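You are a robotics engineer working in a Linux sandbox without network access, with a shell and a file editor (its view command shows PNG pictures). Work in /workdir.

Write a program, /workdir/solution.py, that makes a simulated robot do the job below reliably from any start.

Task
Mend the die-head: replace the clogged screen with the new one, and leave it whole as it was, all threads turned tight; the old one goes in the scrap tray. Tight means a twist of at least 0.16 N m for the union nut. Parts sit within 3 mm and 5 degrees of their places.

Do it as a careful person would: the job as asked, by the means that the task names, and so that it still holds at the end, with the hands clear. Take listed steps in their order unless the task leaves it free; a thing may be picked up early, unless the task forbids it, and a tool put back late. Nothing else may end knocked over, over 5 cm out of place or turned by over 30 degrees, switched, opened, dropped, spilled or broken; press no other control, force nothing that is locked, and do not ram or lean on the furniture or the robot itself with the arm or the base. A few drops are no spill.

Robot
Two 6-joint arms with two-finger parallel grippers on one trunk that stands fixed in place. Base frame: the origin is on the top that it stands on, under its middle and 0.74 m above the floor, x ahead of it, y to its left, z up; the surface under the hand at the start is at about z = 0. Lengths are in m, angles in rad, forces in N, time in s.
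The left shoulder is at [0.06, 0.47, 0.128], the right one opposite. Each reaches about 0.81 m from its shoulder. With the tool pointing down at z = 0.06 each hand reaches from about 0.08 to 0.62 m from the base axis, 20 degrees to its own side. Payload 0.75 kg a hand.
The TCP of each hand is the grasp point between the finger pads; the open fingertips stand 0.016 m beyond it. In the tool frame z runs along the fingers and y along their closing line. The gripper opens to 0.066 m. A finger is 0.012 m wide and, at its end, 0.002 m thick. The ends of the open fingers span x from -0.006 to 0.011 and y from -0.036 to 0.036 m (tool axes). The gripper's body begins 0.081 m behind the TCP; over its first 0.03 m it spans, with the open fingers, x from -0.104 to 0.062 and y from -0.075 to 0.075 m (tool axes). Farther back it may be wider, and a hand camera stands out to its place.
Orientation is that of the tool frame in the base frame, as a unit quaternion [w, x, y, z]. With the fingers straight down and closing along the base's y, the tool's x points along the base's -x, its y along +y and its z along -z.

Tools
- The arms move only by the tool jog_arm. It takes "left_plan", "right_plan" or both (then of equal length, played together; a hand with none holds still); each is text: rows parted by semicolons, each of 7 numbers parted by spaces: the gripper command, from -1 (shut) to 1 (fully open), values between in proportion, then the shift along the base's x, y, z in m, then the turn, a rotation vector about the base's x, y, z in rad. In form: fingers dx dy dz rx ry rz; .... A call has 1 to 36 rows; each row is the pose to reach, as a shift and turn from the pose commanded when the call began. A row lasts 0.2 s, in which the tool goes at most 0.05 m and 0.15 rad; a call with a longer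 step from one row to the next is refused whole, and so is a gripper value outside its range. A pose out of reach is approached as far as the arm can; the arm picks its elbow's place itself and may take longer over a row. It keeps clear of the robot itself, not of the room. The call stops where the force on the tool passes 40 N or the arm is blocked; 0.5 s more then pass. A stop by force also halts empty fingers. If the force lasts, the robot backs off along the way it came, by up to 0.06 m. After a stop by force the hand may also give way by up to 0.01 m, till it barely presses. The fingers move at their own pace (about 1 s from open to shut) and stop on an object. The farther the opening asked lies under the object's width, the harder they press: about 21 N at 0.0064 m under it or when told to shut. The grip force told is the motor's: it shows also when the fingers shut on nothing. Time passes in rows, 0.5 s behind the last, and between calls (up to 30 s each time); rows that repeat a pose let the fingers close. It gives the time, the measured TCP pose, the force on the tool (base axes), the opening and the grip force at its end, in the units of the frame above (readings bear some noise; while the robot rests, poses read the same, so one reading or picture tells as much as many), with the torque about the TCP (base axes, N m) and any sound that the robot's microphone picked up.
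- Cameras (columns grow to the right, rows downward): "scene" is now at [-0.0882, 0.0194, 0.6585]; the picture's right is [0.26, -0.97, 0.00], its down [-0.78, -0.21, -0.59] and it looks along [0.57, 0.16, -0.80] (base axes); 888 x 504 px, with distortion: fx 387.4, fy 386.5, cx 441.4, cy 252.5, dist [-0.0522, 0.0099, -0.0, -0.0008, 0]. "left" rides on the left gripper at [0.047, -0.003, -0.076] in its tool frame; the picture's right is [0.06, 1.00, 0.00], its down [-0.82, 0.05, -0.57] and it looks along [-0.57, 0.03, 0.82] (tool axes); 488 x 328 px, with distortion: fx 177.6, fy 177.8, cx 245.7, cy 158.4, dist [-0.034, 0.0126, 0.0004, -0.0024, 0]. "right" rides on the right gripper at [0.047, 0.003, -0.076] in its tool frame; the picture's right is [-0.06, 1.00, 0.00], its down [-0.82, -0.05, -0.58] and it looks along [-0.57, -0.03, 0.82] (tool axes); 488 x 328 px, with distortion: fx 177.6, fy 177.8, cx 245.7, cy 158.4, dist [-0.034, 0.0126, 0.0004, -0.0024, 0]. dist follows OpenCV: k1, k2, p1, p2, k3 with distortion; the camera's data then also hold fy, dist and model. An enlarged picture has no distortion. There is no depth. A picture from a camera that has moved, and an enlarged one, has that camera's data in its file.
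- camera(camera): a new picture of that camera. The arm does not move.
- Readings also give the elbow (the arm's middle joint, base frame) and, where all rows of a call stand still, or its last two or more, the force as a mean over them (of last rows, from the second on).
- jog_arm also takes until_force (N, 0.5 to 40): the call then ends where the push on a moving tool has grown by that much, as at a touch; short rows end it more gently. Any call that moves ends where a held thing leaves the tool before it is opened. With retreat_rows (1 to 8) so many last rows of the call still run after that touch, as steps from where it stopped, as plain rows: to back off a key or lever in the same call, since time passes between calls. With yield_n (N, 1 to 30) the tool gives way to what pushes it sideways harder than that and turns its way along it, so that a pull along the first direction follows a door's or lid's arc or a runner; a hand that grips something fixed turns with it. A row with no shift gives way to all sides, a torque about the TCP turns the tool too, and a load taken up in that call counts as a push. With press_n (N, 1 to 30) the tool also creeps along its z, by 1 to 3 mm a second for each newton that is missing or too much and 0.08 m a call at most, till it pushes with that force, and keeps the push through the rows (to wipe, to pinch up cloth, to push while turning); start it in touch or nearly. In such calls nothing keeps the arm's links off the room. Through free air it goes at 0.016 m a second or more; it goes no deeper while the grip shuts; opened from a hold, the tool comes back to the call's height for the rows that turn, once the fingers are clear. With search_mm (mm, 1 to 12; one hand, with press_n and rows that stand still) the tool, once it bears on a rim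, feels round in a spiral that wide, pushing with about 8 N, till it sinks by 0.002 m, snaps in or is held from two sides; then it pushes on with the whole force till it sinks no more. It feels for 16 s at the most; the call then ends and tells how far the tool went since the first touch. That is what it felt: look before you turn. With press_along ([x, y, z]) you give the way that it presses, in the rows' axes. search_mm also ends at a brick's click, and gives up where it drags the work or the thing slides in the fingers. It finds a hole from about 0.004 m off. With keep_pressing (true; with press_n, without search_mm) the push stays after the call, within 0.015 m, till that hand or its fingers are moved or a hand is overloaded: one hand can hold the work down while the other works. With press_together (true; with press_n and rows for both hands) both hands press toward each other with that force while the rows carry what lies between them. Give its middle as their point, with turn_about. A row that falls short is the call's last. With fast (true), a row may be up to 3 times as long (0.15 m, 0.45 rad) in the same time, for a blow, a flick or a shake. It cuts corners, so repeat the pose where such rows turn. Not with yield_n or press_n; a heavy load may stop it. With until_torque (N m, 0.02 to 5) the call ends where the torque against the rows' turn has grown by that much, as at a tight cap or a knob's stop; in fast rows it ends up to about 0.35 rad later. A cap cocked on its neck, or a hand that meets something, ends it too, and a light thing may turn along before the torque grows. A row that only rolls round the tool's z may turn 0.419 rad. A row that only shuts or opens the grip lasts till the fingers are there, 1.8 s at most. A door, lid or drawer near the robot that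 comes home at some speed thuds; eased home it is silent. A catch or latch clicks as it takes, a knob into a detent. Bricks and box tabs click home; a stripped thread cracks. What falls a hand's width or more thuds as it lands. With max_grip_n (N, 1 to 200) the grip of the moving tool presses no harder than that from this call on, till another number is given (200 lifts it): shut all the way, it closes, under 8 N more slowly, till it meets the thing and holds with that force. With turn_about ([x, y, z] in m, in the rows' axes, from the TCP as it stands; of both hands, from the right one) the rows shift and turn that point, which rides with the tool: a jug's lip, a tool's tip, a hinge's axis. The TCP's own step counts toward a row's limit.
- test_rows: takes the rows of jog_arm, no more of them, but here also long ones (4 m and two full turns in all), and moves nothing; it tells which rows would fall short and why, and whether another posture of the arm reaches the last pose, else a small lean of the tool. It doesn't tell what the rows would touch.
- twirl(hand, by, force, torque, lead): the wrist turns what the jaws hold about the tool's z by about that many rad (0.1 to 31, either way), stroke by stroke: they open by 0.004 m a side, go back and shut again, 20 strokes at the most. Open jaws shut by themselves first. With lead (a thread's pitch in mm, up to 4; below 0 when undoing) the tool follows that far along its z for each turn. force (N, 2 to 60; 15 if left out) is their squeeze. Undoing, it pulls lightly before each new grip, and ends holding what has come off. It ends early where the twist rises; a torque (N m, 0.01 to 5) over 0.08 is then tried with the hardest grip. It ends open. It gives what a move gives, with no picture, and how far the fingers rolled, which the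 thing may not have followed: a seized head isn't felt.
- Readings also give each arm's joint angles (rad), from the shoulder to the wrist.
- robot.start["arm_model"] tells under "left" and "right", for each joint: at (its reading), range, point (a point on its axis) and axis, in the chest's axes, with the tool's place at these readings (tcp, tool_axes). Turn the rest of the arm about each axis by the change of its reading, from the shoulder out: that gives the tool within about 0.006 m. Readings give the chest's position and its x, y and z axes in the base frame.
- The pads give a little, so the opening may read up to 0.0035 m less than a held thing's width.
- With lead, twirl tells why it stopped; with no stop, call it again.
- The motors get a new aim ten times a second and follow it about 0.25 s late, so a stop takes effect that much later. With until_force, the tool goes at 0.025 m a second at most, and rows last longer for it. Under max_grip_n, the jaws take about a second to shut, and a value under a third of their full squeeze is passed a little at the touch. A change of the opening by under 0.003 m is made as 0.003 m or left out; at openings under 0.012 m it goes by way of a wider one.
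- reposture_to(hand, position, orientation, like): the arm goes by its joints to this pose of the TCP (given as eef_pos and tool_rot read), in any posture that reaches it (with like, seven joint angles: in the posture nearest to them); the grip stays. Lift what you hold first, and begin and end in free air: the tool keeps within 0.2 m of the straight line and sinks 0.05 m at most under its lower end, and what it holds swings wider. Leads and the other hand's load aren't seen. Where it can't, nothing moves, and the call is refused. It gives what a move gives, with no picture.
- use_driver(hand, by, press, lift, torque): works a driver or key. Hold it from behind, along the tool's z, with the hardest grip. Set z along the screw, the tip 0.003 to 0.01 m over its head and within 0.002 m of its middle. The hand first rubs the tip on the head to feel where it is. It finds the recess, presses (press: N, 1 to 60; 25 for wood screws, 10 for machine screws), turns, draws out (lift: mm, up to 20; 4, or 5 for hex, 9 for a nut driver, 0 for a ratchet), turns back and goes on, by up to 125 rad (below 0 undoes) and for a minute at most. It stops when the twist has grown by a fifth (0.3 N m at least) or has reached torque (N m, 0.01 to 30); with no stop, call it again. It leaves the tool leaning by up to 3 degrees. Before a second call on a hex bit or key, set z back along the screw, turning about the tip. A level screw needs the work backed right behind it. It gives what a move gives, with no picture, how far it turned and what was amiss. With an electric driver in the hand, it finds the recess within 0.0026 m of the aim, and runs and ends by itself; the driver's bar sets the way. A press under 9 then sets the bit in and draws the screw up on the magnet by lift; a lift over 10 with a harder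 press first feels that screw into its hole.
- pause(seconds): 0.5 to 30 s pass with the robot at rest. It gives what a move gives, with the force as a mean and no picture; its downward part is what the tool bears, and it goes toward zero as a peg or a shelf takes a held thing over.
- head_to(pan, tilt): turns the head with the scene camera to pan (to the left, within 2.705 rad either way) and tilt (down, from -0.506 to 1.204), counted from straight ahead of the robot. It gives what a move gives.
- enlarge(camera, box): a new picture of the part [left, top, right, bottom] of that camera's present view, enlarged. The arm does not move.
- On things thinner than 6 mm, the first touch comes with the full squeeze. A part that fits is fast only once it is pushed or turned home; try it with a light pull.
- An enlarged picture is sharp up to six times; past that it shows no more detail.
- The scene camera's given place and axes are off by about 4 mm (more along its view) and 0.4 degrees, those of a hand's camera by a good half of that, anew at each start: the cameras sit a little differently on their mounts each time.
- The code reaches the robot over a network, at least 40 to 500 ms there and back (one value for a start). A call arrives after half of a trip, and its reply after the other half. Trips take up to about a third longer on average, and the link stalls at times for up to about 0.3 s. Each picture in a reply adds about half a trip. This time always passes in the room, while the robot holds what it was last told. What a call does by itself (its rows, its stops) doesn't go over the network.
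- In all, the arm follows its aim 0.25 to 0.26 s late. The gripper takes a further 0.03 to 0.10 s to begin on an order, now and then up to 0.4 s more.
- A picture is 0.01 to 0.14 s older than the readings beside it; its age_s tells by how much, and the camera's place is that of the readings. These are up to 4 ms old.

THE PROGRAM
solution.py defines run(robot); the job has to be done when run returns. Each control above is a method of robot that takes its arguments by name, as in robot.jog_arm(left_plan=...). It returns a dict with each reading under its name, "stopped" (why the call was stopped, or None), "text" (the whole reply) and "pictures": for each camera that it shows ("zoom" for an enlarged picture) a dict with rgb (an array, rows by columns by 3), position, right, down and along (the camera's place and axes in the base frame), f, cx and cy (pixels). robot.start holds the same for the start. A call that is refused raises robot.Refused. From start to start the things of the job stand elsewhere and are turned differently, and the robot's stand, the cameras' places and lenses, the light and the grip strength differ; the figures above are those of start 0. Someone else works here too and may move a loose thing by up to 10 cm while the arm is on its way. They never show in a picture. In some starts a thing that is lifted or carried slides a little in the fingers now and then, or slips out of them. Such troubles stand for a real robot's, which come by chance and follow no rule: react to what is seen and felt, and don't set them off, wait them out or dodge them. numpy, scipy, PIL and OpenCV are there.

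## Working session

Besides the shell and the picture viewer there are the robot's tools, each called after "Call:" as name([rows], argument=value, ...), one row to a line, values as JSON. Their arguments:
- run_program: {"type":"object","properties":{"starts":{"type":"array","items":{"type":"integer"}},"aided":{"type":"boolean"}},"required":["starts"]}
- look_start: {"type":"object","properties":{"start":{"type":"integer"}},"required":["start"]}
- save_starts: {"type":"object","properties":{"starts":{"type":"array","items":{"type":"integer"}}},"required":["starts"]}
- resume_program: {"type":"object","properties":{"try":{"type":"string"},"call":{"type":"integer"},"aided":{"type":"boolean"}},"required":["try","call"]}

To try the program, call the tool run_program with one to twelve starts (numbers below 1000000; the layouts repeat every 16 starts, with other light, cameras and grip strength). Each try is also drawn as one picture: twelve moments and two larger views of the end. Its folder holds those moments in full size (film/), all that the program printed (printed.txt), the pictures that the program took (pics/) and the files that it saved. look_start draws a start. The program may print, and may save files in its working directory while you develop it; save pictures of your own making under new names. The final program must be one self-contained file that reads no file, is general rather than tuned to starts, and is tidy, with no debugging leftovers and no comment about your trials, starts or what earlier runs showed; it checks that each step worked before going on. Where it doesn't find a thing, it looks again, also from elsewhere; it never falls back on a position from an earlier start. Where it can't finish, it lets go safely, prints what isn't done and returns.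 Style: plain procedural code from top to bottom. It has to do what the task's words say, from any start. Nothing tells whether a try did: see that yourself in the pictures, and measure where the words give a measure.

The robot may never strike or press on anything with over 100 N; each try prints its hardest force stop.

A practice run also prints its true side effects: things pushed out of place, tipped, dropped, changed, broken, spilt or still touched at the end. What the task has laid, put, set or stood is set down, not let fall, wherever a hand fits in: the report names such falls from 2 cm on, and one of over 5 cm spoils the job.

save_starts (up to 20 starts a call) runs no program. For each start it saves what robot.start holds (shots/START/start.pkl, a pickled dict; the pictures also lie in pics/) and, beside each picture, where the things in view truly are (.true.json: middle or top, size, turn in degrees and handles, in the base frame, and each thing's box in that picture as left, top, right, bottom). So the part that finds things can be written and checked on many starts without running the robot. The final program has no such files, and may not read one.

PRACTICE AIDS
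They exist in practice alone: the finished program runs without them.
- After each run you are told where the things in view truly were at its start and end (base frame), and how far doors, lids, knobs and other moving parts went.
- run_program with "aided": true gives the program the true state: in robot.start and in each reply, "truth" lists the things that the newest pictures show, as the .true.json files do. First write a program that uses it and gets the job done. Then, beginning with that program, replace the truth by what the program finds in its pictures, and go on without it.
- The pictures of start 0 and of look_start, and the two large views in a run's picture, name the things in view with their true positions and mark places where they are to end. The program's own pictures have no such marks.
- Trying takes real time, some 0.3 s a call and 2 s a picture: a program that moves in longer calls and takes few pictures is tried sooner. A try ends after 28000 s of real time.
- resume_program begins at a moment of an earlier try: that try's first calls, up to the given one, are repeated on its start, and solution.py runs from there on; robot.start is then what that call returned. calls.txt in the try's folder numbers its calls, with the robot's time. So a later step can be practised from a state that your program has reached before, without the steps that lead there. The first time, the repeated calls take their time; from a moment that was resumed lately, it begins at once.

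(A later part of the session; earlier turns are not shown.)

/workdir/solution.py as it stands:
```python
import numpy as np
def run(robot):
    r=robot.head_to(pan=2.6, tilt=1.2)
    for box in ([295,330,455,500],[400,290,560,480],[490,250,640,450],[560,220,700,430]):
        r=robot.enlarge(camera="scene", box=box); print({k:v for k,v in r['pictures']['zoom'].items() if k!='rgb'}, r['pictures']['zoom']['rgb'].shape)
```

View /workdir/my/leaflet.png

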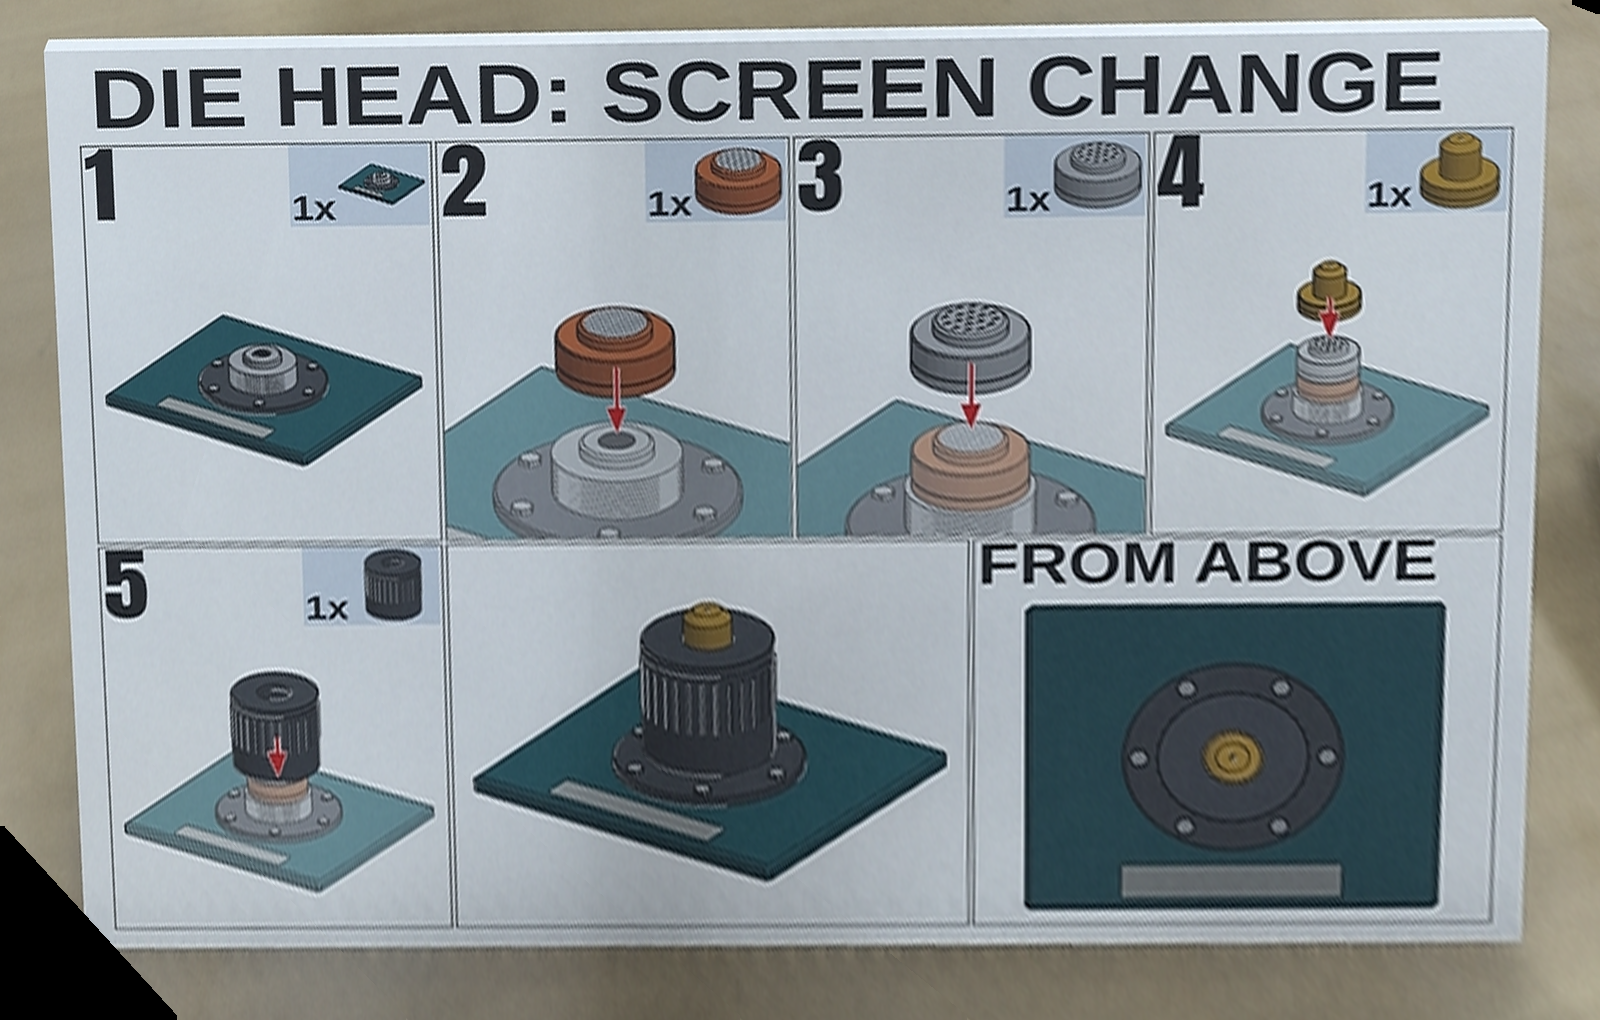

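```bash
cd /workdir; mkdir -p dev
cat > dev/explib.py <<'EOF'
import numpy as np, pickle, time
from scipy.spatial.transform import Rotation as Rot
np.set_printoptions(precision=4, suppress=True, linewidth=200)
S={}
LOG=[]
def quat(q): return Rot.from_quat([q[1],q[2],q[3],q[0]]).as_matrix()
def down(yaw,pitch=0.0):
    return Rot.from_euler('z',yaw).as_matrix()@Rot.from_euler('y',-pitch).as_matrix()@np.diag([-1.,1,-1])
def init(robot):
    S['robot']=robot; S['r']=robot.start
    for h in ('left','right'):
        S[h]=list(pose(h))
def pose(h): return np.array(S['r'][h+'_eef_pos']), quat(S['r'][h+'_tool_rot'])
def upd(r):
    if 'left_eef_pos' in r: S['r']=r
    return r
def rep(h,tag=''):
    r=S['r']; p,R=pose(h)
    print(tag,'t',r['t'],'p',p,'err mm',np.round((p-S[h][0])*1000,1),'deg',np.round(np.degrees(Rot.from_matrix(R@S[h][1].T).as_rotvec()),2),'F',r[h+'_contact_force'],'T',r[h+'_torque'],'open',r[h+'_opening'],r[h+'_gripper_force'],'q',r[h+'_joint angles'],r['stopped'],list(r['pictures']))
def cmd(h,p,R,g=1,v=0.03,w=0.12,hold=0,**kw):
    p0,R0=S[h]; d=np.array(p)-p0; rv=Rot.from_matrix(R@R0.T).as_rotvec()
    n=int(max(1,np.ceil(np.linalg.norm(d)/v),np.ceil(np.linalg.norm(rv)/w)))
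    rows=[[g,*(d*k/n),*(rv*k/n)] for k in list(range(1,n+1))+[n]*hold]
    r=upd(S['robot'].jog_arm(**{h+'_plan':'; '.join(' '.join('%.5f'%x for x in row) for row in rows)},**kw))
    S[h]=[np.array(p,float),R]
    return r
def snap(cam,box=None,tag=''):
    r=S['robot'].camera(camera=cam) if box is None else S['robot'].enlarge(camera=cam,box=box)
    pic=list(r['pictures'].values())[0]
    LOG.append(dict(tag=tag,cam=cam,box=box,pic=dict(pic),r={k:v for k,v in S['r'].items() if k not in('pictures','text')},truth=r.get('truth'),cmd={h:S[h] for h in('left','right')}))
    return pic
def save(): pickle.dump(LOG,open('log.pkl','wb'))
def truth(name,r=None):
    for t in (r or S['robot'].start)['truth']:
        if t['name']==name and 'centre' in t: return t
EOF
cat > dev/e1.py <<'EOF'
def run(robot):
    init(robot); h='left'
    print(robot.start['truth'])
    c=np.array(truth('union nut')['centre'])
    az=np.arctan2(c[1]-0.47,c[0]-0.06)
    t0=time.time()
    r=cmd(h,[c[0],c[1],0.17],down(az)); rep(h); print(r['text'], time.time()-t0)
    snap(h,tag='high')
    for dy in (0,0.8,1.6,2.4,0,-0.8,-1.6,-2.4,0):
        cmd(h,[c[0],c[1],0.14],down(az+dy)); rep(h,dy); snap(h,tag='yaw')
    for d in ([-.03,0,0],[0,0,0],[0,.03,0],[0,0,0],[0,-.03,0],[0,0,0],[.03,0,0],[0,0,0]):
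        cmd(h,np.array([c[0],c[1],0.14])+d,down(az)); rep(h,d); snap(h,tag='shift')
    snap(h,[122,20,366,184],tag='zoom')
    for g in (0.5,0,-0.5,-1,1):
        cmd(h,[c[0],c[1],0.14],down(az),g=g); rep(h,g); snap(h,tag='grip'); snap(h,[162,80,326,190],tag='gripzoom')
    for ax in range(3):
        for k in (1,2,3,4,5,6,5,4,3,2,1,0):
            d=np.zeros(3); d[ax]=k*0.001
            cmd(h,np.array([c[0],c[1],0.14])+d,down(az)); print(ax,k,np.round((pose(h)[0]-[c[0],c[1],0.14])*1000,1),S['r'][h+'_contact_force'])
    save()
EOF
cat dev/explib.py dev/e1.py > solution.py
```

```text
(no output)
```

Call:
run_program(starts=[2], aided=true)

```text
start 2: the program ran to its end; ended at 112 s after 88 calls; force stops 0; side effects: none; picture: runs/004_start2/film.png
truly, at the start (base frame, m): die head stand middle [0.44, 0.249, 0.02], turned 49.0 degrees; new screen middle [0.438, -0.222, 0.015], turned 7.0 degrees; strand die middle [0.44, 0.249, 0.083], turned 49.0 degrees; union nut middle [0.44, 0.249, 0.053], turned 49.0 degrees; scrap tray top [0.477, 0.007, 0.004], turned -131.0 degrees; die head leaflet middle [0.191, 0.109, 0.133], turned 93.0 degrees; scrap tray middle [0.477, 0.007, 0.006], turned -131.0 degrees; spares tray middle [0.489, -0.246, 0.006], turned 96.0 degrees
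truly, at the end (base frame, m): die head stand middle [0.44, 0.249, 0.02], turned 49.0 degrees; new screen middle [0.438, -0.222, 0.015], turned 7.0 degrees; strand die middle [0.44, 0.249, 0.083], turned 49.0 degrees; union nut middle [0.44, 0.249, 0.053], turned 49.0 degrees; scrap tray top [0.477, 0.007, 0.004], turned -131.0 degrees; die head leaflet middle [0.191, 0.109, 0.133], turned 93.0 degrees; scrap tray middle [0.477, 0.007, 0.006], turned -131.0 degrees; spares tray middle [0.489, -0.246, 0.006], turned 96.0 degrees
 F [10.4, -4.9, 1.2] T [0.05, 0.04, -0.1] open 0.066 0.1 q [0.517, 0.312, 0.0, 1.473, 0.01, 1.374, -0.014] None []
0.5 t 53.7 p [0.4387 0.2522 0.1314] err mm [-1.3  3.2 -8.6] deg [-0.03  1.2   0.02] F [6.1, -2.2, -0.7] T [-0.06, -0.03, -0.09] open 0.0501 0.0 q [0.517, 0.307, 0.0, 1.48, 0.01, 1.372, -0.012] None []
0 t 56.8 p [0.4384 0.2521 0.1316] err mm [-1.6  3.1 -8.4] deg [-0.03  1.2   0.02] F [6.4, -2.7, -0.6] T [-0.07, -0.06, -0.08] open 0.033 0.0 q [0.518, 0.307, 0.0, 1.482, 0.01, 1.372, -0.012] None []
-0.5 t 59.7 p [0.4381 0.2521 0.132 ] err mm [-1.9  3.1 -8. ] deg [-0.03  1.2   0.02] F [3.2, -0.7, -1.6] T [-0.07, -0.08, -0.1] open 0.0171 0.1 q [0.518, 0.305, 0.0, 1.482, 0.01, 1.374, -0.01] None []
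-1 t 62.7 p [0.4381 0.252  0.1323] err mm [-1.9  3.  -7.7] deg [-0.03  1.2   0.02] F [4.2, -2.1, -0.5] T [-0.08, -0.07, -0.04] open 0.0 20.6 q [0.518, 0.305, 0.0, 1.482, 0.01, 1.374, -0.01] None []
1 t 66.2 p [0.4378 0.252  0.1325] err mm [-2.2  3.  -7.5] deg [-0.03  1.2   0.02] F [7.2, -3.1, 0.2] T [0.02, 0.1, -0.07] open 0.066 0.0 q [0.518, 0.304, 0.0, 1.482, 0.01, 1.374, -0.01] None []
0 1 [-2.1  2.8 -7.4] [0.9, 0.5, -1.7]
0 2 [-2.1  2.8 -7.2] [-2.7, 2.2, -2.0]
0 3 [-2.2  2.8 -6.9] [-6.5, 4.4, -3.7]
0 4 [-1.8  2.6 -6.2] [-8.5, 3.9, -1.7]
0 5 [-0.6  1.8 -4.6] [-9.7, 4.8, -2.2]
0 6 [ 0.4  1.2 -4.1] [-9.3, 5.5, -2.8]
0 5 [ 0.5  1.2 -3.9] [-5.9, 4.3, -0.8]
0 4 [ 0.7  1.2 -3.9] [-3.6, 1.6, -0.7]
0 3 [ 0.9  1.1 -3.9] [4.1, -0.5, 2.1]
0 2 [ 0.7  1.2 -4.6] [6.8, -3.9, 2.9]
0 1 [ 0.7  1.3 -4.7] [7.1, -4.4, 1.3]
0 0 [-0.6  2.1 -7. ] [9.3, -4.0, 1.2]
1 1 [-1.   2.3 -7.5] [9.4, -4.7, 1.5]
1 2 [-1.8  2.7 -9.2] [11.2, -5.6, 1.1]
1 3 [-2.5  3.1 -9.7] [10.7, -5.9, 0.0]
1 4 [-2.6  3.3 -9.6] [7.8, -6.3, 0.1]
1 5 [-2.8  3.3 -8.8] [9.8, -6.7, 0.5]
1 6 [-3.1  4.7 -9. ] [10.4, -7.3, 0.6]
1 5 [-3.1  4.9 -9. ] [7.5, -6.1, -0.7]
1 4 [-3.2  5.  -8.9] [5.5, -4.0, -1.0]
1 3 [-3.2  5.  -8.7] [5.2, -2.8, -1.0]
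1 2 [-3.2  5.  -8.6] [3.4, 0.0, -1.2]
1 1 [-3.5  5.  -8.5] [-1.6, 2.6, -3.6]
1 0 [-3.4  4.9 -8.3] [-2.2, 2.0, -2.5]
2 1 [-3.5  4.9 -7.9] [-4.9, 3.4, -3.1]
2 2 [-3.7  5.  -7. ] [-4.5, 3.0, -4.1]
2 3 [-3.9  5.  -6.7] [-3.6, 3.2, -3.8]
2 4 [-3.9  5.  -6.1] [-4.2, 2.9, -3.5]
2 5 [-4.1  4.9 -5.1] [-3.5, 2.7, -5.0]
2 6 [-3.9  4.8 -4.7] [-4.0, 2.2, -3.7]
2 5 [-3.7  4.6 -4.5] [-2.0, 2.1, -2.1]
2 4 [-3.4  4.4 -4.3] [-0.5, 1.8, -2.1]
2 3 [-3.3  4.4 -4. ] [-2.0, 2.1, -1.8]
2 2 [-2.3  3.7 -3.8] [-1.0, 2.1, 0.0]
2 1 [-1.8  3.4 -3.8] [1.0, -1.5, 0.7]
2 0 [-1.6  3.  -3.8] [-0.3, 0.1, 1.0]
```

```bash
cd /workdir; cat runs/004*/printed.txt | cut -c1-330; ls runs/004*
```

```text
[{'name': 'die head stand', 'centre': [0.44, 0.249, 0.02], 'size': [0.15, 0.13, 0.039], 'yaw': 49.0, 'tilt': 0, 'foot_top_z': [0.0, 0.039]}, {'name': 'new screen', 'centre': [0.438, -0.222, 0.015], 'size': [0.038, 0.038, 0.021], 'yaw': 7.0, 'tilt': 0, 'foot_top_z': [0.004, 0.025]}, {'name': 'strand die', 'centre': [0.44, 0.249, 
 t 2.6 p [0.4353 0.2489 0.1667] err mm [-4.7 -0.1 -3.3] deg [0.13 0.92 0.02] F [-9.5, 5.4, -3.4] T [-0.02, 0.11, 0.09] open 0.066 0.1 q [0.529, 0.281, 0.0, 1.401, 0.007, 1.477, 0.0] None []
t: 2.6
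left_eef_pos: [0.4353, 0.2489, 0.1667]
left_tool_rot: [-0.008, 0.26, 0.965, -0.001]
left_contact_force: [-9.5, 5.4, -3.4]
left_torque: [-0.02, 0.11, 0.09]
left_opening: 0.066
left_gripper_force: 0.1
left_joint angles: [0.529, 0.281, 0.0, 1.401, 0.007, 1.477, 0.0]
left_elbow: [0.1809, 0.3992, 0.4]
right_eef_pos: [0.287, -0.0132, 0.229]
right_tool_rot: [-0.005, -0.005, 1.0, -0.01]
right_contact_force: [6.0, 11.8, 5.5]
right_torque: [-0.05, 0.1, 0.02]
right_opening: 0.066
right_gripper_force: 0.1
right_joint angles: [1.11, 0.667, 0.0, 0.559, 0.002, 1.939, 1.1]
right_elbow: [0.163, -0.2618, 0.3271]
left joints allow a turn about the tool's z of: [2.967, -2.967]
chest position: [0.0001, 0.0, 0.1281]
chest axes: [[1.0, 0.0, 0.0], [0.0, 1.0, 0.0], [0.0, 0.0, 1.0]]
head pan, tilt: [0.082, 0.862] 1.8707168102264404
0 t 4.5 p [0.439  0.2481 0.1426] err mm [-1.  -0.9  2.6] deg [-0.44  0.12 -0.09] F [1.4, -1.3, 3.5] T [-0.01, 0.12, 0.13] open 0.066 0.0 q [0.527, 0.293, 0.0, 1.463, 0.007, 1.382, -0.003] None []
0.8 t 7.6 p [0.4383 0.2503 0.1362] err mm [-1.7  1.3 -3.8] deg [-0.02  0.11 -0.48] F [4.4, -3.2, 2.4] T [-0.06, 0.05, -0.1] open 0.066 0.1 q [0.525, 0.293, 0.0, 1.485, 0.002, 1.365, 0.789] None []
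1.6 t 10.8 p [0.4364 0.2538 0.1357] err mm [-3.6  4.8 -4.3] deg [ 0.98  0.59 -0.15] F [-8.9, 6.8, -2.2] T [-0.1, -0.06, -0.09] open 0.066 0.0 q [0.525, 0.295, 0.0, 1.485, -0.01, 1.381, 1.597] None []
2.4 t 13.9 p [0.4376 0.253  0.1359] err mm [-2.4  4.  -4.1] deg [1.46 0.63 0.08] F [-2.6, 2.1, -1.4] T [0.09, 0.05, -0.11] open 0.066 0.1 q [0.529, 0.302, 0.0, 1.473, -0.016, 1.388, 2.405] None []
0 t 19.6 p [0.4368 0.2477 0.1343] err mm [-3.2 -1.3 -5.7] deg [-0.15  0.75  0.27] F [4.0, -3.4, 0.1] T [-0.02, -0.07, 0.12] open 0.066 0.0 q [0.529, 0.302, 0.0, 1.478, 0.009, 1.372, 0.005] None []
-0.8 t 22.7 p [0.4348 0.2501 0.1345] err mm [-5.2  1.1 -5.5] deg [-0.13  1.7   0.4 ] F [-5.9, 1.9, -1.6] T [0.0, -0.09, 0.09] open 0.066 0.1 q [0.524, 0.302, 0.0, 1.478, 0.017, 1.386, -0.803] None []
-1.6 t 25.9 p [0.4338 0.2515 0.1361] err mm [-6.2  2.5 -3.9] deg [0.27 2.12 0.32] F [-9.5, 4.7, -2.9] T [0.02, -0.11, 0.09] open 0.066 0.0 q [0.522, 0.304, 0.0, 1.471, 0.014, 1.401, -1.6] None []
-2.4 t 29.0 p [0.4362 0.2536 0.1366] err mm [-3.8  4.6 -3.4] deg [1.17 1.97 1.02] F [-7.3, 3.5, -1.0] T [0.04, 0.11, 0.11] open 0.066 0.1 q [0.522, 0.309, 0.0, 1.463, 0.0, 1.41, -2.389] None []
0 t 34.7 p [0.4383 0.2497 0.1309] err mm [-1.7  0.7 -9.1] deg [-0.03  1.2  -0.42] F [10.6, -6.0, 0.2] T [-0.03, 0.01, -0.1] open 0.066 0.0 q [0.522, 0.311, 0.0, 1.478, 0.01, 1.37, -0.016] None []
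[-0.03, 0, 0] t 36.6 p [0.4108 0.2521 0.1313] err mm [ 0.8  3.1 -8.7] deg [-0.09  0.97 -0.09] F [9.5, -4.4, 0.9] T [0.06, 0.08, -0.13] open 0.066 0.1 q [0.552, 0.227, 0.0, 1.6, 0.01, 1.33, 0.019] None []
[0, 0, 0] t 38.6 p [0.4331 0.2511 0.1352] err mm [-6.9  2.1 -4.8] deg [-0.26  0.78 -0.09] F [-8.9, 4.4, -3.1] T [-0.06, -0.02, 0.13] open 0.066 0.0 q [0.525, 0.284, 0.0, 1.501, 0.01, 1.365, -0.003] None []
[0, 0.03, 0] t 40.8 p [0.4371 0.2783 0.1324] err mm [-2.9 -0.7 -7.6] deg [-0.17  1.12  0.02] F [10.0, -5.7, 1.2] T [0.06, 0.09, 0.1] open 0.066 0.0 q [0.466, 0.26, 0.0, 1.546, 0.01, 1.353, -0.065] None []
[0, 0, 0] t 42.9 p [0.4355 0.2541 0.1371] err mm [-4.5  5.1 -2.9] deg [-0.26  0.78 -0.09] F [-8.9, 5.9, -2.2] T [-0.08, -0.1, -0.13] open 0.066 0.1 q [0.517, 0.284, 0.0, 1.496, 0.01, 1.37, -0.014] None []
[0, -0.03, 0] t 44.8 p [0.4343 0.2233 0.1359] err mm [-5.7  4.3 -4.1] deg [-0.18  0.64 -0.2 ] F [-9.2, 6.3, -3.7] T [0.01, -0.08, -0.09] open 0.066 0.1 q [0.578, 0.337, 0.0, 1.422, 0.01, 1.393, 0.045] None []
[0, 0, 0] t 46.9 p [0.4378 0.2477 0.1311] err mm [-2.2 -1.3 -8.9] deg [-0.03  1.2   0.05] F [10.6, -6.8, 0.0] T [0.07, 0.1, 0.1] open 0.066 0.1 q [0.527, 0.312, 0.0, 1.475, 0.01, 1.374, 0.0] None []
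[0.03, 0, 0] t 48.8 p [0.4641 0.2497 0.1361] err mm [-5.9  0.7 -3.9] deg [-0.26  0.78 -0.09] F [-10.8, 5.9, -1.9] T [-0.06, -0.03, 0.11] open 0.066 0.2 q [0.496, 0.379, 0.0, 1.356, 0.01, 1.417, -0.033] None []
[0, 0, 0] t 50.8 p [0.4401 0.2517 0.1317] err mm [ 0.1  2.7 -8.3] deg [-0.03  1.2   0.02] F [10.4, -4.9, 1.2] T [0.05, 0.04, -0.1] open 0.066 0.1 q [0.517, 0.312, 0.0, 1.473, 0.01, 1.374, -0.014] None []
0.5 t 53.7 p [0.4387 0.2522 0.1314] err mm [-1.3  3.2 -8.6] deg [-0.03  1.2   0.02] F [6.1, -2.2, -0.7] T [-0.06, -0.03, -0.09] open 0.0501 0.0 q [0.517, 0.307, 0.0, 1.48, 0.01, 1.372, -0.012] None []
0 t 56.8 p [0.4384 0.2521 0.1316] err mm [-1.6  3.1 -8.4] deg [-0.03  1.2   0.02] F [6.4, -2.7, -0.6] T [-0.07, -0.06, -0.08] open 0.033 0.0 q [0.518, 0.307, 0.0, 1.482, 0.01, 1.372, -0.012] None []
-0.5 t 59.7 p [0.4381 0.2521 0.132 ] err mm [-1.9  3.1 -8. ] deg [-0.03  1.2   0.02] F [3.2, -0.7, -1.6] T [-0.07, -0.08, -0.1] open 0.0171 0.1 q [0.518, 0.305, 0.0, 1.482, 0.01, 1.374, -0.01] None []
-1 t 62.7 p [0.4381 0.252  0.1323] err mm [-1.9  3.  -7.7] deg [-0.03  1.2   0.02] F [4.2, -2.1, -0.5] T [-0.08, -0.07, -0.04] open 0.0 20.6 q [0.518, 0.305, 0.0, 1.482, 0.01, 1.374, -0.01] None []
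1 t 66.2 p [0.4378 0.252  0.1325] err mm [-2.2  3.  -7.5] deg [-0.03  1.2   0.02] F [7.2, -3.1, 0.2] T [0.02, 0.1, -0.07] open 0.066 0.0 q [0.518, 0.304, 0.0, 1.482, 0.01, 1.374, -0.01] None []
0 1 [-2.1  2.8 -7.4] [0.9, 0.5, -1.7]
0 2 [-2.1  2.8 -7.2] [-2.7, 2.2, -2.0]
0 3 [-2.2  2.8 -6.9] [-6.5, 4.4, -3.7]
0 4 [-1.8  2.6 -6.2] [-8.5, 3.9, -1.7]
0 5 [-0.6  1.8 -4.6] [-9.7, 4.8, -2.2]
0 6 [ 0.4  1.2 -4.1] [-9.3, 5.5, -2.8]
0 5 [ 0.5  1.2 -3.9] [-5.9, 4.3, -0.8]
0 4 [ 0.7  1.2 -3.9] [-3.6, 1.6, -0.7]
0 3 [ 0.9  1.1 -3.9] [4.1, -0.5, 2.1]
0 2 [ 0.7  1.2 -4.6] [6.8, -3.9, 2.9]
0 1 [ 0.7  1.3 -4.7] [7.1, -4.4, 1.3]
0 0 [-0.6  2.1 -7. ] [9.3, -4.0, 1.2]
1 1 [-1.   2.3 -7.5] [9.4, -4.7, 1.5]
1 2 [-1.8  2.7 -9.2] [11.2, -5.6, 1.1]
1 3 [-2.5  3.1 -9.7] [10.7, -5.9, 0.0]
1 4 [-2.6  3.3 -9.6] [7.8, -6.3, 0.1]
1 5 [-2.8  3.3 -8.8] [9.8, -6.7, 0.5]
1 6 [-3.1  4.7 -9. ] [10.4, -7.3, 0.6]
1 5 [-3.1  4.9 -9. ] [7.5, -6.1, -0.7]
1 4 [-3.2  5.  -8.9] [5.5, -4.0, -1.0]
1 3 [-3.2  5.  -8.7] [5.2, -2.8, -1.0]
1 2 [-3.2  5.  -8.6] [3.4, 0.0, -1.2]
1 1 [-3.5  5.  -8.5] [-1.6, 2.6, -3.6]
1 0 [-3.4  4.9 -8.3] [-2.2, 2.0, -2.5]
2 1 [-3.5  4.9 -7.9] [-4.9, 3.4, -3.1]
2 2 [-3.7  5.  -7. ] [-4.5, 3.0, -4.1]
2 3 [-3.9  5.  -6.7] [-3.6, 3.2, -3.8]
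2 4 [-3.9  5.  -6.1] [-4.2, 2.9, -3.5]
2 5 [-4.1  4.9 -5.1] [-3.5, 2.7, -5.0]
2 6 [-3.9  4.8 -4.7] [-4.0, 2.2, -3.7]
2 5 [-3.7  4.6 -4.5] [-2.0, 2.1, -2.1]
2 4 [-3.4  4.4 -4.3] [-0.5, 1.8, -2.1]
2 3 [-3.3  4.4 -4. ] [-2.0, 2.1, -1.8]
2 2 [-2.3  3.7 -3.8] [-1.0, 2.1, 0.0]
2 1 [-1.8  3.4 -3.8] [1.0, -1.5, 0.7]
2 0 [-1.6  3.  -3.8] [-0.3, 0.1, 1.0]
calls.txt
film
film.png
log.pkl
pics
printed.txt
solution.py
```

```bash
cd /workdir; cat > dev/sheet.py <<'EOF'
import cv2, numpy as np
def sheet(ims,fn,cols=3,w=488,labels=None):
    h=int(w*328/488); rows=(len(ims)+cols-1)//cols
    W=np.zeros((rows*h,cols*w,3),np.uint8)
    for i,im in enumerate(ims):
        s=min(w/im.shape[1],h/im.shape[0]); t=cv2.resize(im,(int(im.shape[1]*s),int(im.shape[0]*s)),interpolation=cv2.INTER_AREA if s<1 else cv2.INTER_CUBIC)
        t=np.ascontiguousarray(t)
        if labels: cv2.putText(t,str(labels[i]),(3,14),0,0.5,(255,255,0),1)
        W[(i//cols)*h:(i//cols)*h+t.shape[0],(i%cols)*w:(i%cols)*w+t.shape[1]]=t
    cv2.imwrite(fn,W[...,::-1])
EOF
python3 -c "
import sys; sys.path.insert(0,'dev')
from sheet import *
import pickle
L=pickle.load(open('runs/004_start2/log.pkl','rb'))
ix=[0,1,2,4,18,19,23,25,26]
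sheet([L[i]['pic']['rgb'] for i in ix],'my/a.png',labels=[(i,L[i]['tag']) for i in ix])
print({k:v for k,v in L[0]['pic'].items() if k!='rgb'})
"
```

```text
{'position': array([0.3948, 0.2693, 0.2435]), 'right': array([ 0.4508,  0.8926, -0.0061]), 'down': array([ 0.739 , -0.3694,  0.5634]), 'along': array([ 0.5005, -0.2584, -0.8262]), 'f': 177.6, 'cx': 245.7, 'cy': 158.4, 'fy': 177.8, 'dist': array([-0.034 ,  0.0126,  0.0004, -0.0024,  0.    ]), 'model': 'radial', 'age_s': 0.039}
```

View /workdir/my/a.png

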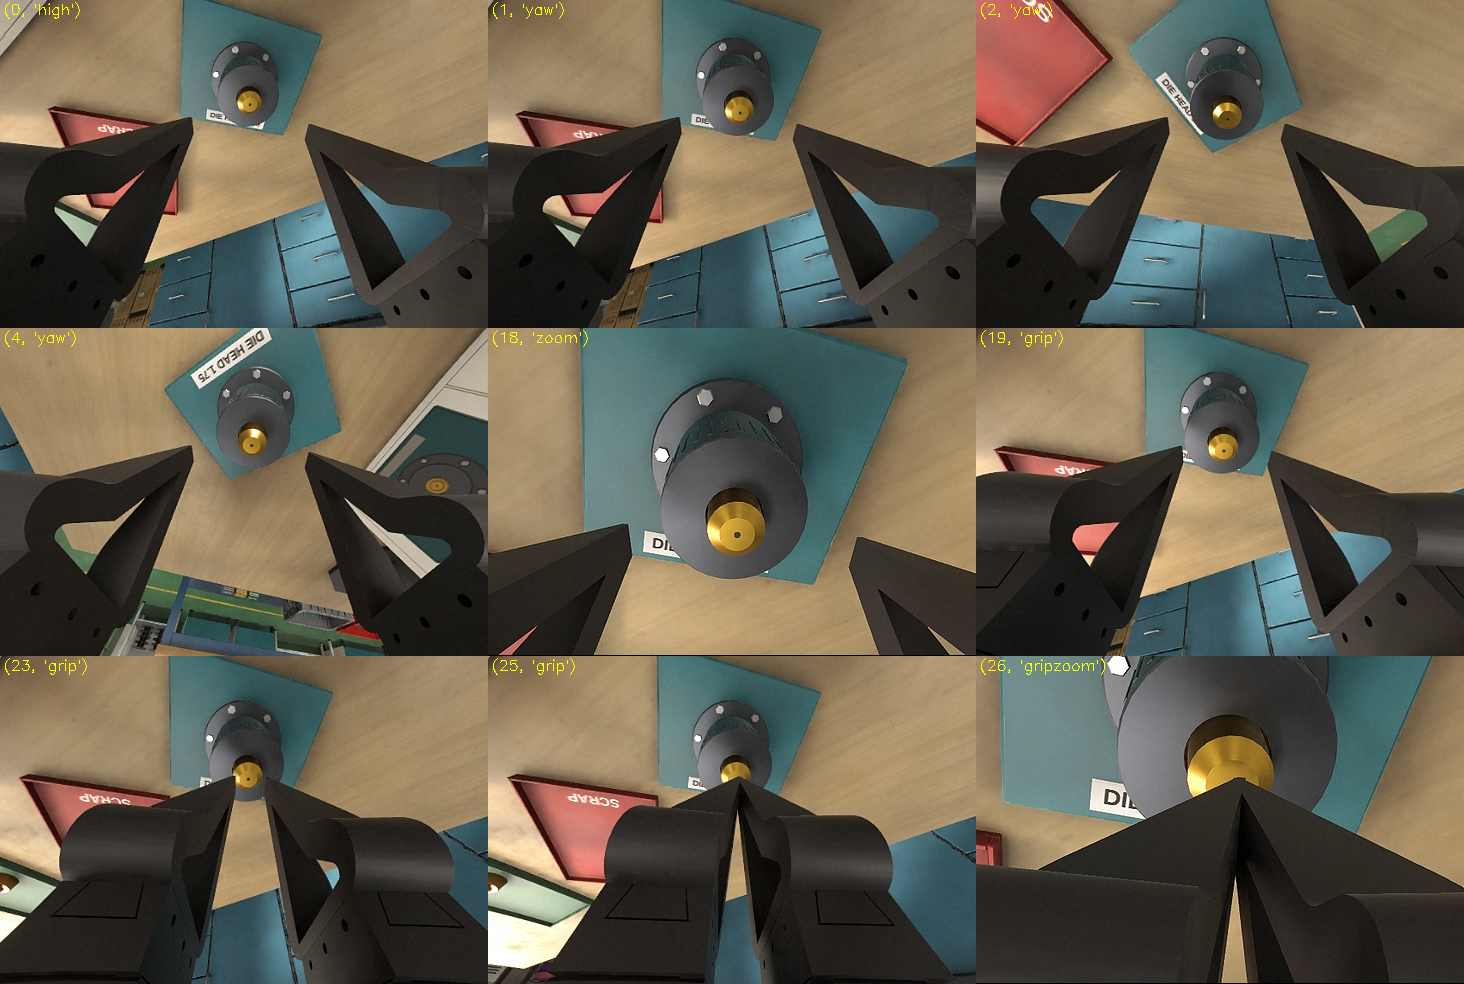

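```bash
cd /workdir; cat > dev/vis0.py <<'EOF'
import numpy as np, cv2, pickle
from scipy.spatial.transform import Rotation as Rot
from scipy.optimize import least_squares
from scipy import ndimage
np.set_printoptions(precision=4, suppress=True, linewidth=200)
def quat(q): return Rot.from_quat([q[1],q[2],q[3],q[0]]).as_matrix()
def rv(v): return Rot.from_rotvec(v).as_matrix()
def camR(pic): return np.array([pic['right'],pic['down'],pic['along']]).T
def proj(pic,P,pos=None,R=None):
    pos=pic['position'] if pos is None else pos; R=camR(pic) if R is None else R
    c=(np.asarray(P)-pos)@R; x=c[...,0]/c[...,2]; y=c[...,1]/c[...,2]
    if 'dist' in pic:
        k1,k2,p1,p2,k3=pic['dist']; r2=x*x+y*y; s=1+k1*r2+k2*r2*r2+k3*r2**3
        x,y=x*s+2*p1*x*y+p2*(r2+2*x*x), y*s+p1*(r2+2*y*y)+2*p2*x*y
    return np.stack([pic['f']*x+pic['cx'],pic.get('fy',pic['f'])*y+pic['cy']],-1)
def circ(c,r,z,n=48):
    a=np.linspace(0,2*np.pi,n,endpoint=False); return np.stack([c[0]+r*np.cos(a),c[1]+r*np.sin(a),0*a+z],-1)
def rect(c,yaw,a,b,z,n=20):
    t=np.linspace(-.92,.92,n); o=np.ones(n)
    P=np.concatenate([np.stack([a*o,b*t],-1),np.stack([-a*t,b*o],-1),np.stack([-a*o,-b*t],-1),np.stack([a*t,-b*o],-1)])
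    P=np.c_[P,np.full(4*n,z)]
    return P@rv([0,0,yaw]).T+[c[0],c[1],0]
def draw(im,uv,col,s=3):
    for u,v in uv:
        if abs(u)<5000 and abs(v)<5000: cv2.circle(im,(int(round(((u+.5)*s-.5)*16)),int(round(((v+.5)*s-.5)*16))),16,col,-1,cv2.LINE_AA,4)
def up(im,s=3): return cv2.resize(im,None,fx=s,fy=s,interpolation=cv2.INTER_CUBIC)
EOF
python3 -c "
import sys; sys.path.insert(0,'dev')
from vis0 import *
L=pickle.load(open('runs/004_start2/log.pkl','rb'))
pic=L[18]['pic']; im=up(pic['rgb']); c=[.44,.249]
for P in (rect(c,np.radians(49),.075,.065,.012),circ(c,.042,.018),circ(c,.027,.084),circ(c,.005,.1)): draw(im,proj(pic,P),(255,0,0))
cv2.imwrite('my/a.png',im[...,::-1])
"
```

```text
(no output)
```

View /workdir/my/a.png

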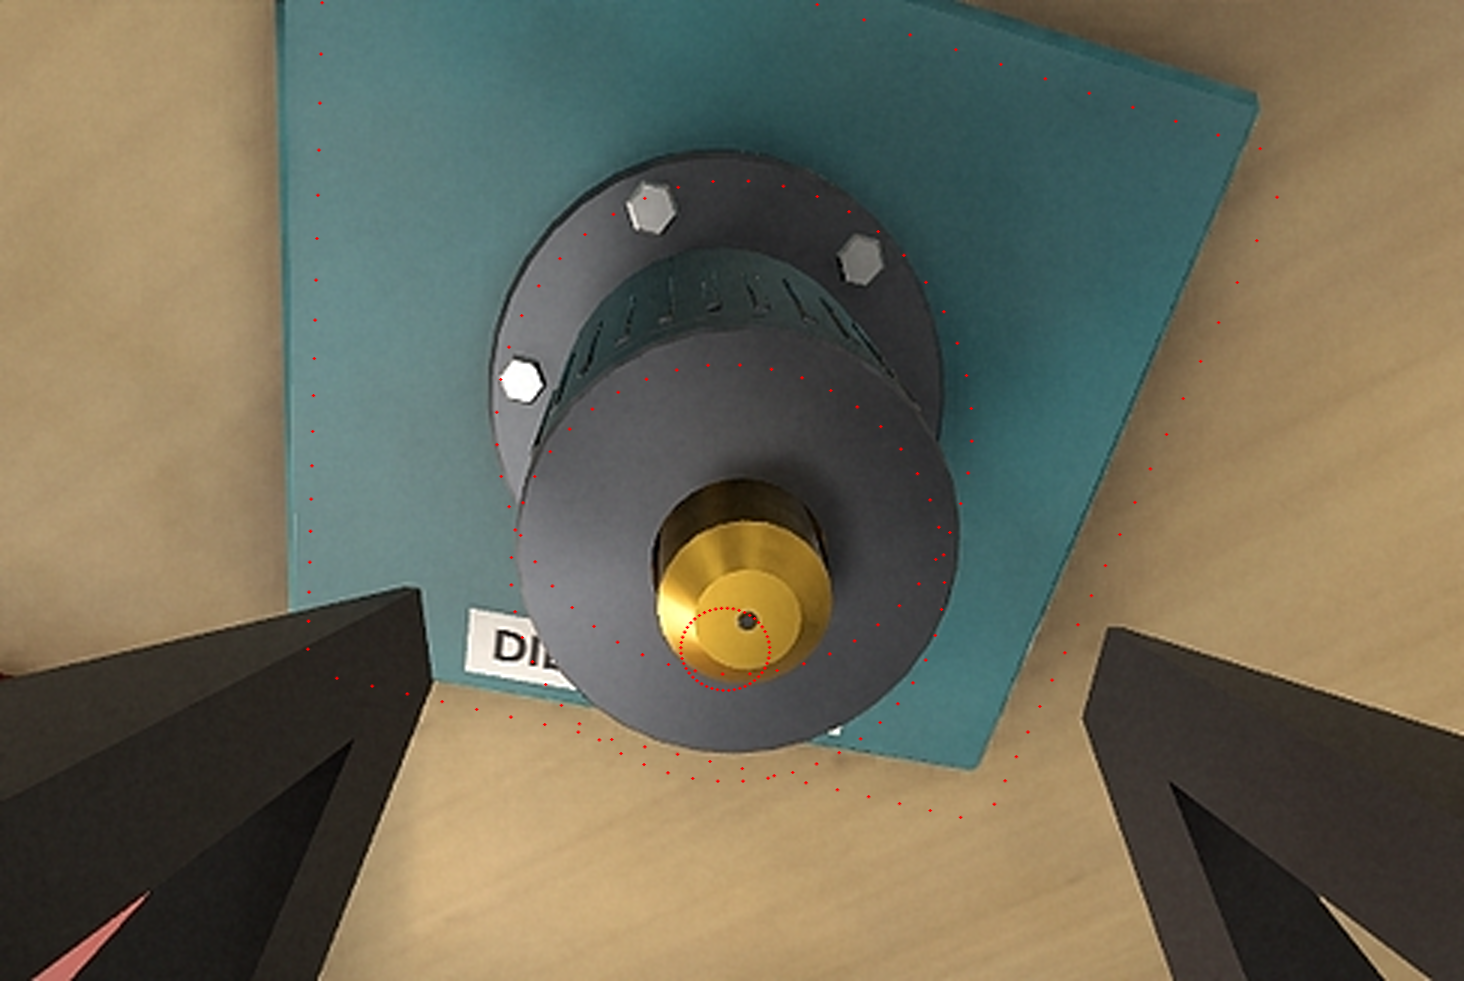

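```bash
cd /workdir; cat > dev/fit0.py <<'EOF'
import sys; sys.path.insert(0,'dev')
from vis0 import *
def sample(img,uv,n,rng,step=0.5):
    s=np.arange(-rng,rng+1e-6,step); xy=(uv[:,None]+n[:,None]*s[None,:,None]).astype(np.float32)
    return s,cv2.remap(img,xy[...,0],xy[...,1],cv2.INTER_LINEAR,borderMode=cv2.BORDER_REPLICATE)
G0=dict(ph=.012,ch=.001,fr=.045,fz=.018,nr=.027,nz=.083,tr=.006,cr=.01,cz=.096)
def model(G,c,yaw,pos,parts):
    out=[]
    R=rv([0,0,yaw]); loc=(pos-[c[0],c[1],0])@R
    t=np.linspace(-.93,.93,24)
    if 'plate' in parts:
        for nx,ny,a,b in((1,0,.075,.065),(0,1,.065,.075),(-1,0,.075,.065),(0,-1,.065,.075)):
            n=np.array([nx,ny,0.]); tt=np.array([-ny,nx,0.]); d=loc@n
            cand=[(a,G['ch']),(a,G['ph']-G['ch']),(a-G['ch'],G['ph'])]
            aa,z=max(cand,key=lambda q:(q[0]-d)/(loc[2]-q[1]))
            P=(n*aa+t[:,None]*b*tt+[0,0,z])@R.T+[c[0],c[1],0]
            out.append((P,np.tile(R@tt,(len(P),1)),np.tile(R@n,(len(P),1)),0))
    a=np.linspace(0,2*np.pi,40,endpoint=False); N=np.stack([np.cos(a),np.sin(a),0*a],-1); T=np.stack([-np.sin(a),np.cos(a),0*a],-1)
    C=np.array([c[0],c[1],0]); d=N@(pos-C)
    if 'flange' in parts:
        z=np.where(d>G['fr'],G['ph'],G['fz']); k=d>0.2*d.max()
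        out.append(((C+N*G['fr']+z[:,None]*[0,0,1])[k],T[k],N[k],1))
    if 'nut' in parts:
        k=d<0; out.append(((C+N*G['nr']+[0,0,G['nz']])[k],T[k],N[k],2))
        out.append((C+N*G['cr']+[0,0,G['cz']],T,N,3))
    return [np.concatenate([o[i] for o in out]) for i in range(3)]+[np.concatenate([[o[3]]*len(o[0]) for o in out])]
def match(pic,pos,R,M,rng):
    P,T,N,K=M; uv=proj(pic,P,pos,R); t=proj(pic,P+1e-4*T,pos,R)-uv; t/=np.linalg.norm(t,axis=1)[:,None]
    n=np.stack([t[:,1],-t[:,0]],-1); n*=np.sign(((proj(pic,P+1e-4*N,pos,R)-uv)*n).sum(1))[:,None]
    img=cv2.GaussianBlur(pic['rgb'].astype(np.float32),(0,0),0.7)
    s,pr=sample(img,uv,n,rng+2)
    teal=(pr[...,1]+pr[...,2])/2-pr[...,0]
    g=np.gradient(teal,axis=1); mag=np.linalg.norm(np.gradient(pr,axis=1),axis=2)
    sc=np.where(K[:,None]==0,-g*(np.roll(teal,-5,1)<-15)*(np.roll(teal,5,1)>10),np.where((K[:,None]==1),g,mag))[:,4:-4]; s=s[4:-4]
    i=np.clip(sc.argmax(1),1,len(s)-2); r=np.arange(len(i)); a,b,c=sc[r,i-1],sc[r,i],sc[r,i+1]
    off=s[i]+0.5*np.clip(0.5*(a-c)/np.minimum(a-2*b+c,-1e-6),-1,1)
    H,W=img.shape[:2]; e=uv+n*off[:,None]
    ok=(b>1.5)&(e[:,0]>3)&(e[:,0]<W-4)&(e[:,1]>3)&(e[:,1]<H-4)
    return e,n,ok
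def fit(pic,c,yaw,G=G0,full=('plate','flange','nut')):
    x=np.zeros(6); p0=pic['position']; R0=camR(pic)
    for rng,parts in((25,['plate']),(12,['plate']),(6,['plate']),(5,full),(3,full),(2,full)):
        pos,R=p0+x[:3],rv(x[3:])@R0
        M=model(G,c,yaw,pos,parts); e,n,ok=match(pic,pos,R,M,rng*pic['f']/177.)
        f=lambda x:np.r_[(((proj(pic,M[0],p0+x[:3],rv(x[3:])@R0)-e)*n).sum(1))[ok],x[:3]/.03,x[3:]/.2]
        x=least_squares(f,x,loss='cauchy',f_scale=max(0.3,rng/8)).x
    return x,(e,n,ok,pos),np.median(abs(f(x)))
if __name__=='__main__':
    L=pickle.load(open('runs/004_start2/log.pkl','rb'))[:19]; c=[.44,.249]; yaw=np.radians(49); G=dict(G0)
    for it in range(2):
        F=[fit(l['pic'],c,yaw,G) for l in L]
        keys=['fr','fz','nr','cr','cz','ph','ch']
        def res(z):
            g=dict(G); g.update(zip(keys,z)); o=[]
            for i,(l,(x,(e,n,ok,pos),_)) in enumerate(zip(L,F)):
                x=z[len(keys)+6*i:][:6]; pic=l['pic']; M=model(g,c,yaw,pos,('plate','flange','nut'))
                o.append((((proj(pic,M[0],pic['position']+x[:3],rv(x[3:])@camR(pic))-e)*n).sum(1))[ok])
            return np.concatenate(o)
        z=least_squares(res,np.r_[[G[k] for k in keys],np.concatenate([f[0] for f in F])],loss='cauchy',f_scale=.3,max_nfev=15).x
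        G.update(zip(keys,z)); print({k:round(float(v),4) for k,v in G.items()})
    for l in L:
        pic=l['pic']; x,_,m=fit(pic,c,yaw,G); p=np.array(l['r']['left_eef_pos']); Rt=quat(l['r']['left_tool_rot'])
        tcp=pic['position']+x[:3]+rv(x[3:])@(p-pic['position'])
        print(l['tag'],'%5.2f'%l['r']['left_joint angles'][6],'cam',np.round(x[:3]*1000,1),'tcp',np.round((tcp-p)*1000,1),'rot',np.round(np.degrees(x[3:]),2),'res %.2f'%m)
EOF
time python3 dev/fit0.py
```

```text
{'ph': 0.0183, 'ch': 0.0077, 'fr': 0.0389, 'fz': 0.0047, 'nr': 0.0276, 'nz': 0.083, 'tr': 0.006, 'cr': 0.01, 'cz': 0.095}
{'ph': 0.0154, 'ch': 0.0048, 'fr': 0.04, 'fz': 0.0128, 'nr': 0.0277, 'nz': 0.083, 'tr': 0.006, 'cr': 0.01, 'cz': 0.0951}
high  0.00 cam [-5.3 -6.9 -1.3] tcp [-0.7 -4.6  0.7] rot [ 2.32 -3.72 -1.  ] res 0.13
yaw -0.00 cam [-5.3 -6.8 -1.4] tcp [-0.9 -4.9  0.7] rot [ 2.22 -3.7  -1.2 ] res 0.09
yaw  0.79 cam [-4.2 -7.8 -2.8] tcp [ 1.1 -5.9  1. ] rot [ 2.35 -3.75 -1.37] res 0.11
yaw  1.60 cam [-2.8 -7.9 -2.1] tcp [ 3.2 -5.3  1.4] rot [ 2.45 -3.76 -1.43] res 0.17
yaw  2.40 cam [-1.8 -7.6 -0.1] tcp [ 4.2 -3.9  1.2] rot [ 2.56 -3.67 -1.44] res 0.15
yaw  0.01 cam [-5.1 -6.7 -1.3] tcp [-0.6 -4.8  0.8] rot [ 2.25 -3.76 -1.34] res 0.11
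yaw -0.80 cam [-4.9 -5.3  1.4] tcp [-1.1 -2.6  0.6] rot [ 2.27 -3.56 -1.34] res 0.17
yaw -1.60 cam [-3.6 -4.3  3.9] tcp [ 0.1 -0.6  0.9] rot [ 2.34 -3.45 -1.39] res 0.17
yaw -2.39 cam [-2.2 -4.7  4.2] tcp [ 2.2 -0.3  1.1] rot [ 2.43 -3.42 -1.42] res 0.10
yaw -0.02 cam [-4.9 -6.6 -1.4] tcp [-0.4 -4.5  0.6] rot [ 2.29 -3.68 -1.33] res 0.17
shift  0.02 cam [-5.1 -6.8 -1.5] tcp [-0.6 -5.   0.7] rot [ 2.22 -3.83 -1.47] res 0.11
shift -0.00 cam [-5.2 -6.3 -1.2] tcp [-0.7 -4.4  0.9] rot [ 2.18 -3.75 -1.32] res 0.13
shift -0.07 cam [-4.8 -5.5 -1. ] tcp [-0.5 -3.5  0.9] rot [ 2.35 -3.6  -1.41] res 0.12
shift -0.01 cam [-5.4 -6.3 -1.1] tcp [-0.9 -4.3  1. ] rot [ 2.27 -3.75 -1.27] res 0.13
shift  0.04 cam [-5.8 -7.3 -1.7] tcp [-1.1 -5.4  0.5] rot [ 2.19 -3.87 -1.25] res 0.09
shift  0.00 cam [-5.2 -6.8 -1.2] tcp [-0.7 -4.8  0.9] rot [ 2.26 -3.75 -1.31] res 0.11
shift -0.03 cam [-5.5 -6.9 -1.3] tcp [-1.1 -4.6  0.6] rot [ 2.38 -3.62 -1.18] res 0.14
shift -0.01 cam [-5.1 -6.6 -1.2] tcp [-0.7 -4.7  0.9] rot [ 2.24 -3.71 -1.32] res 0.14
zoom -0.01 cam [-5.3 -6.6 -1.1] tcp [-0.9 -4.8  1. ] rot [ 2.2  -3.71 -1.31] res 0.14
real	0m11.254s
user	0m13.340s
sys	0m0.184s
```

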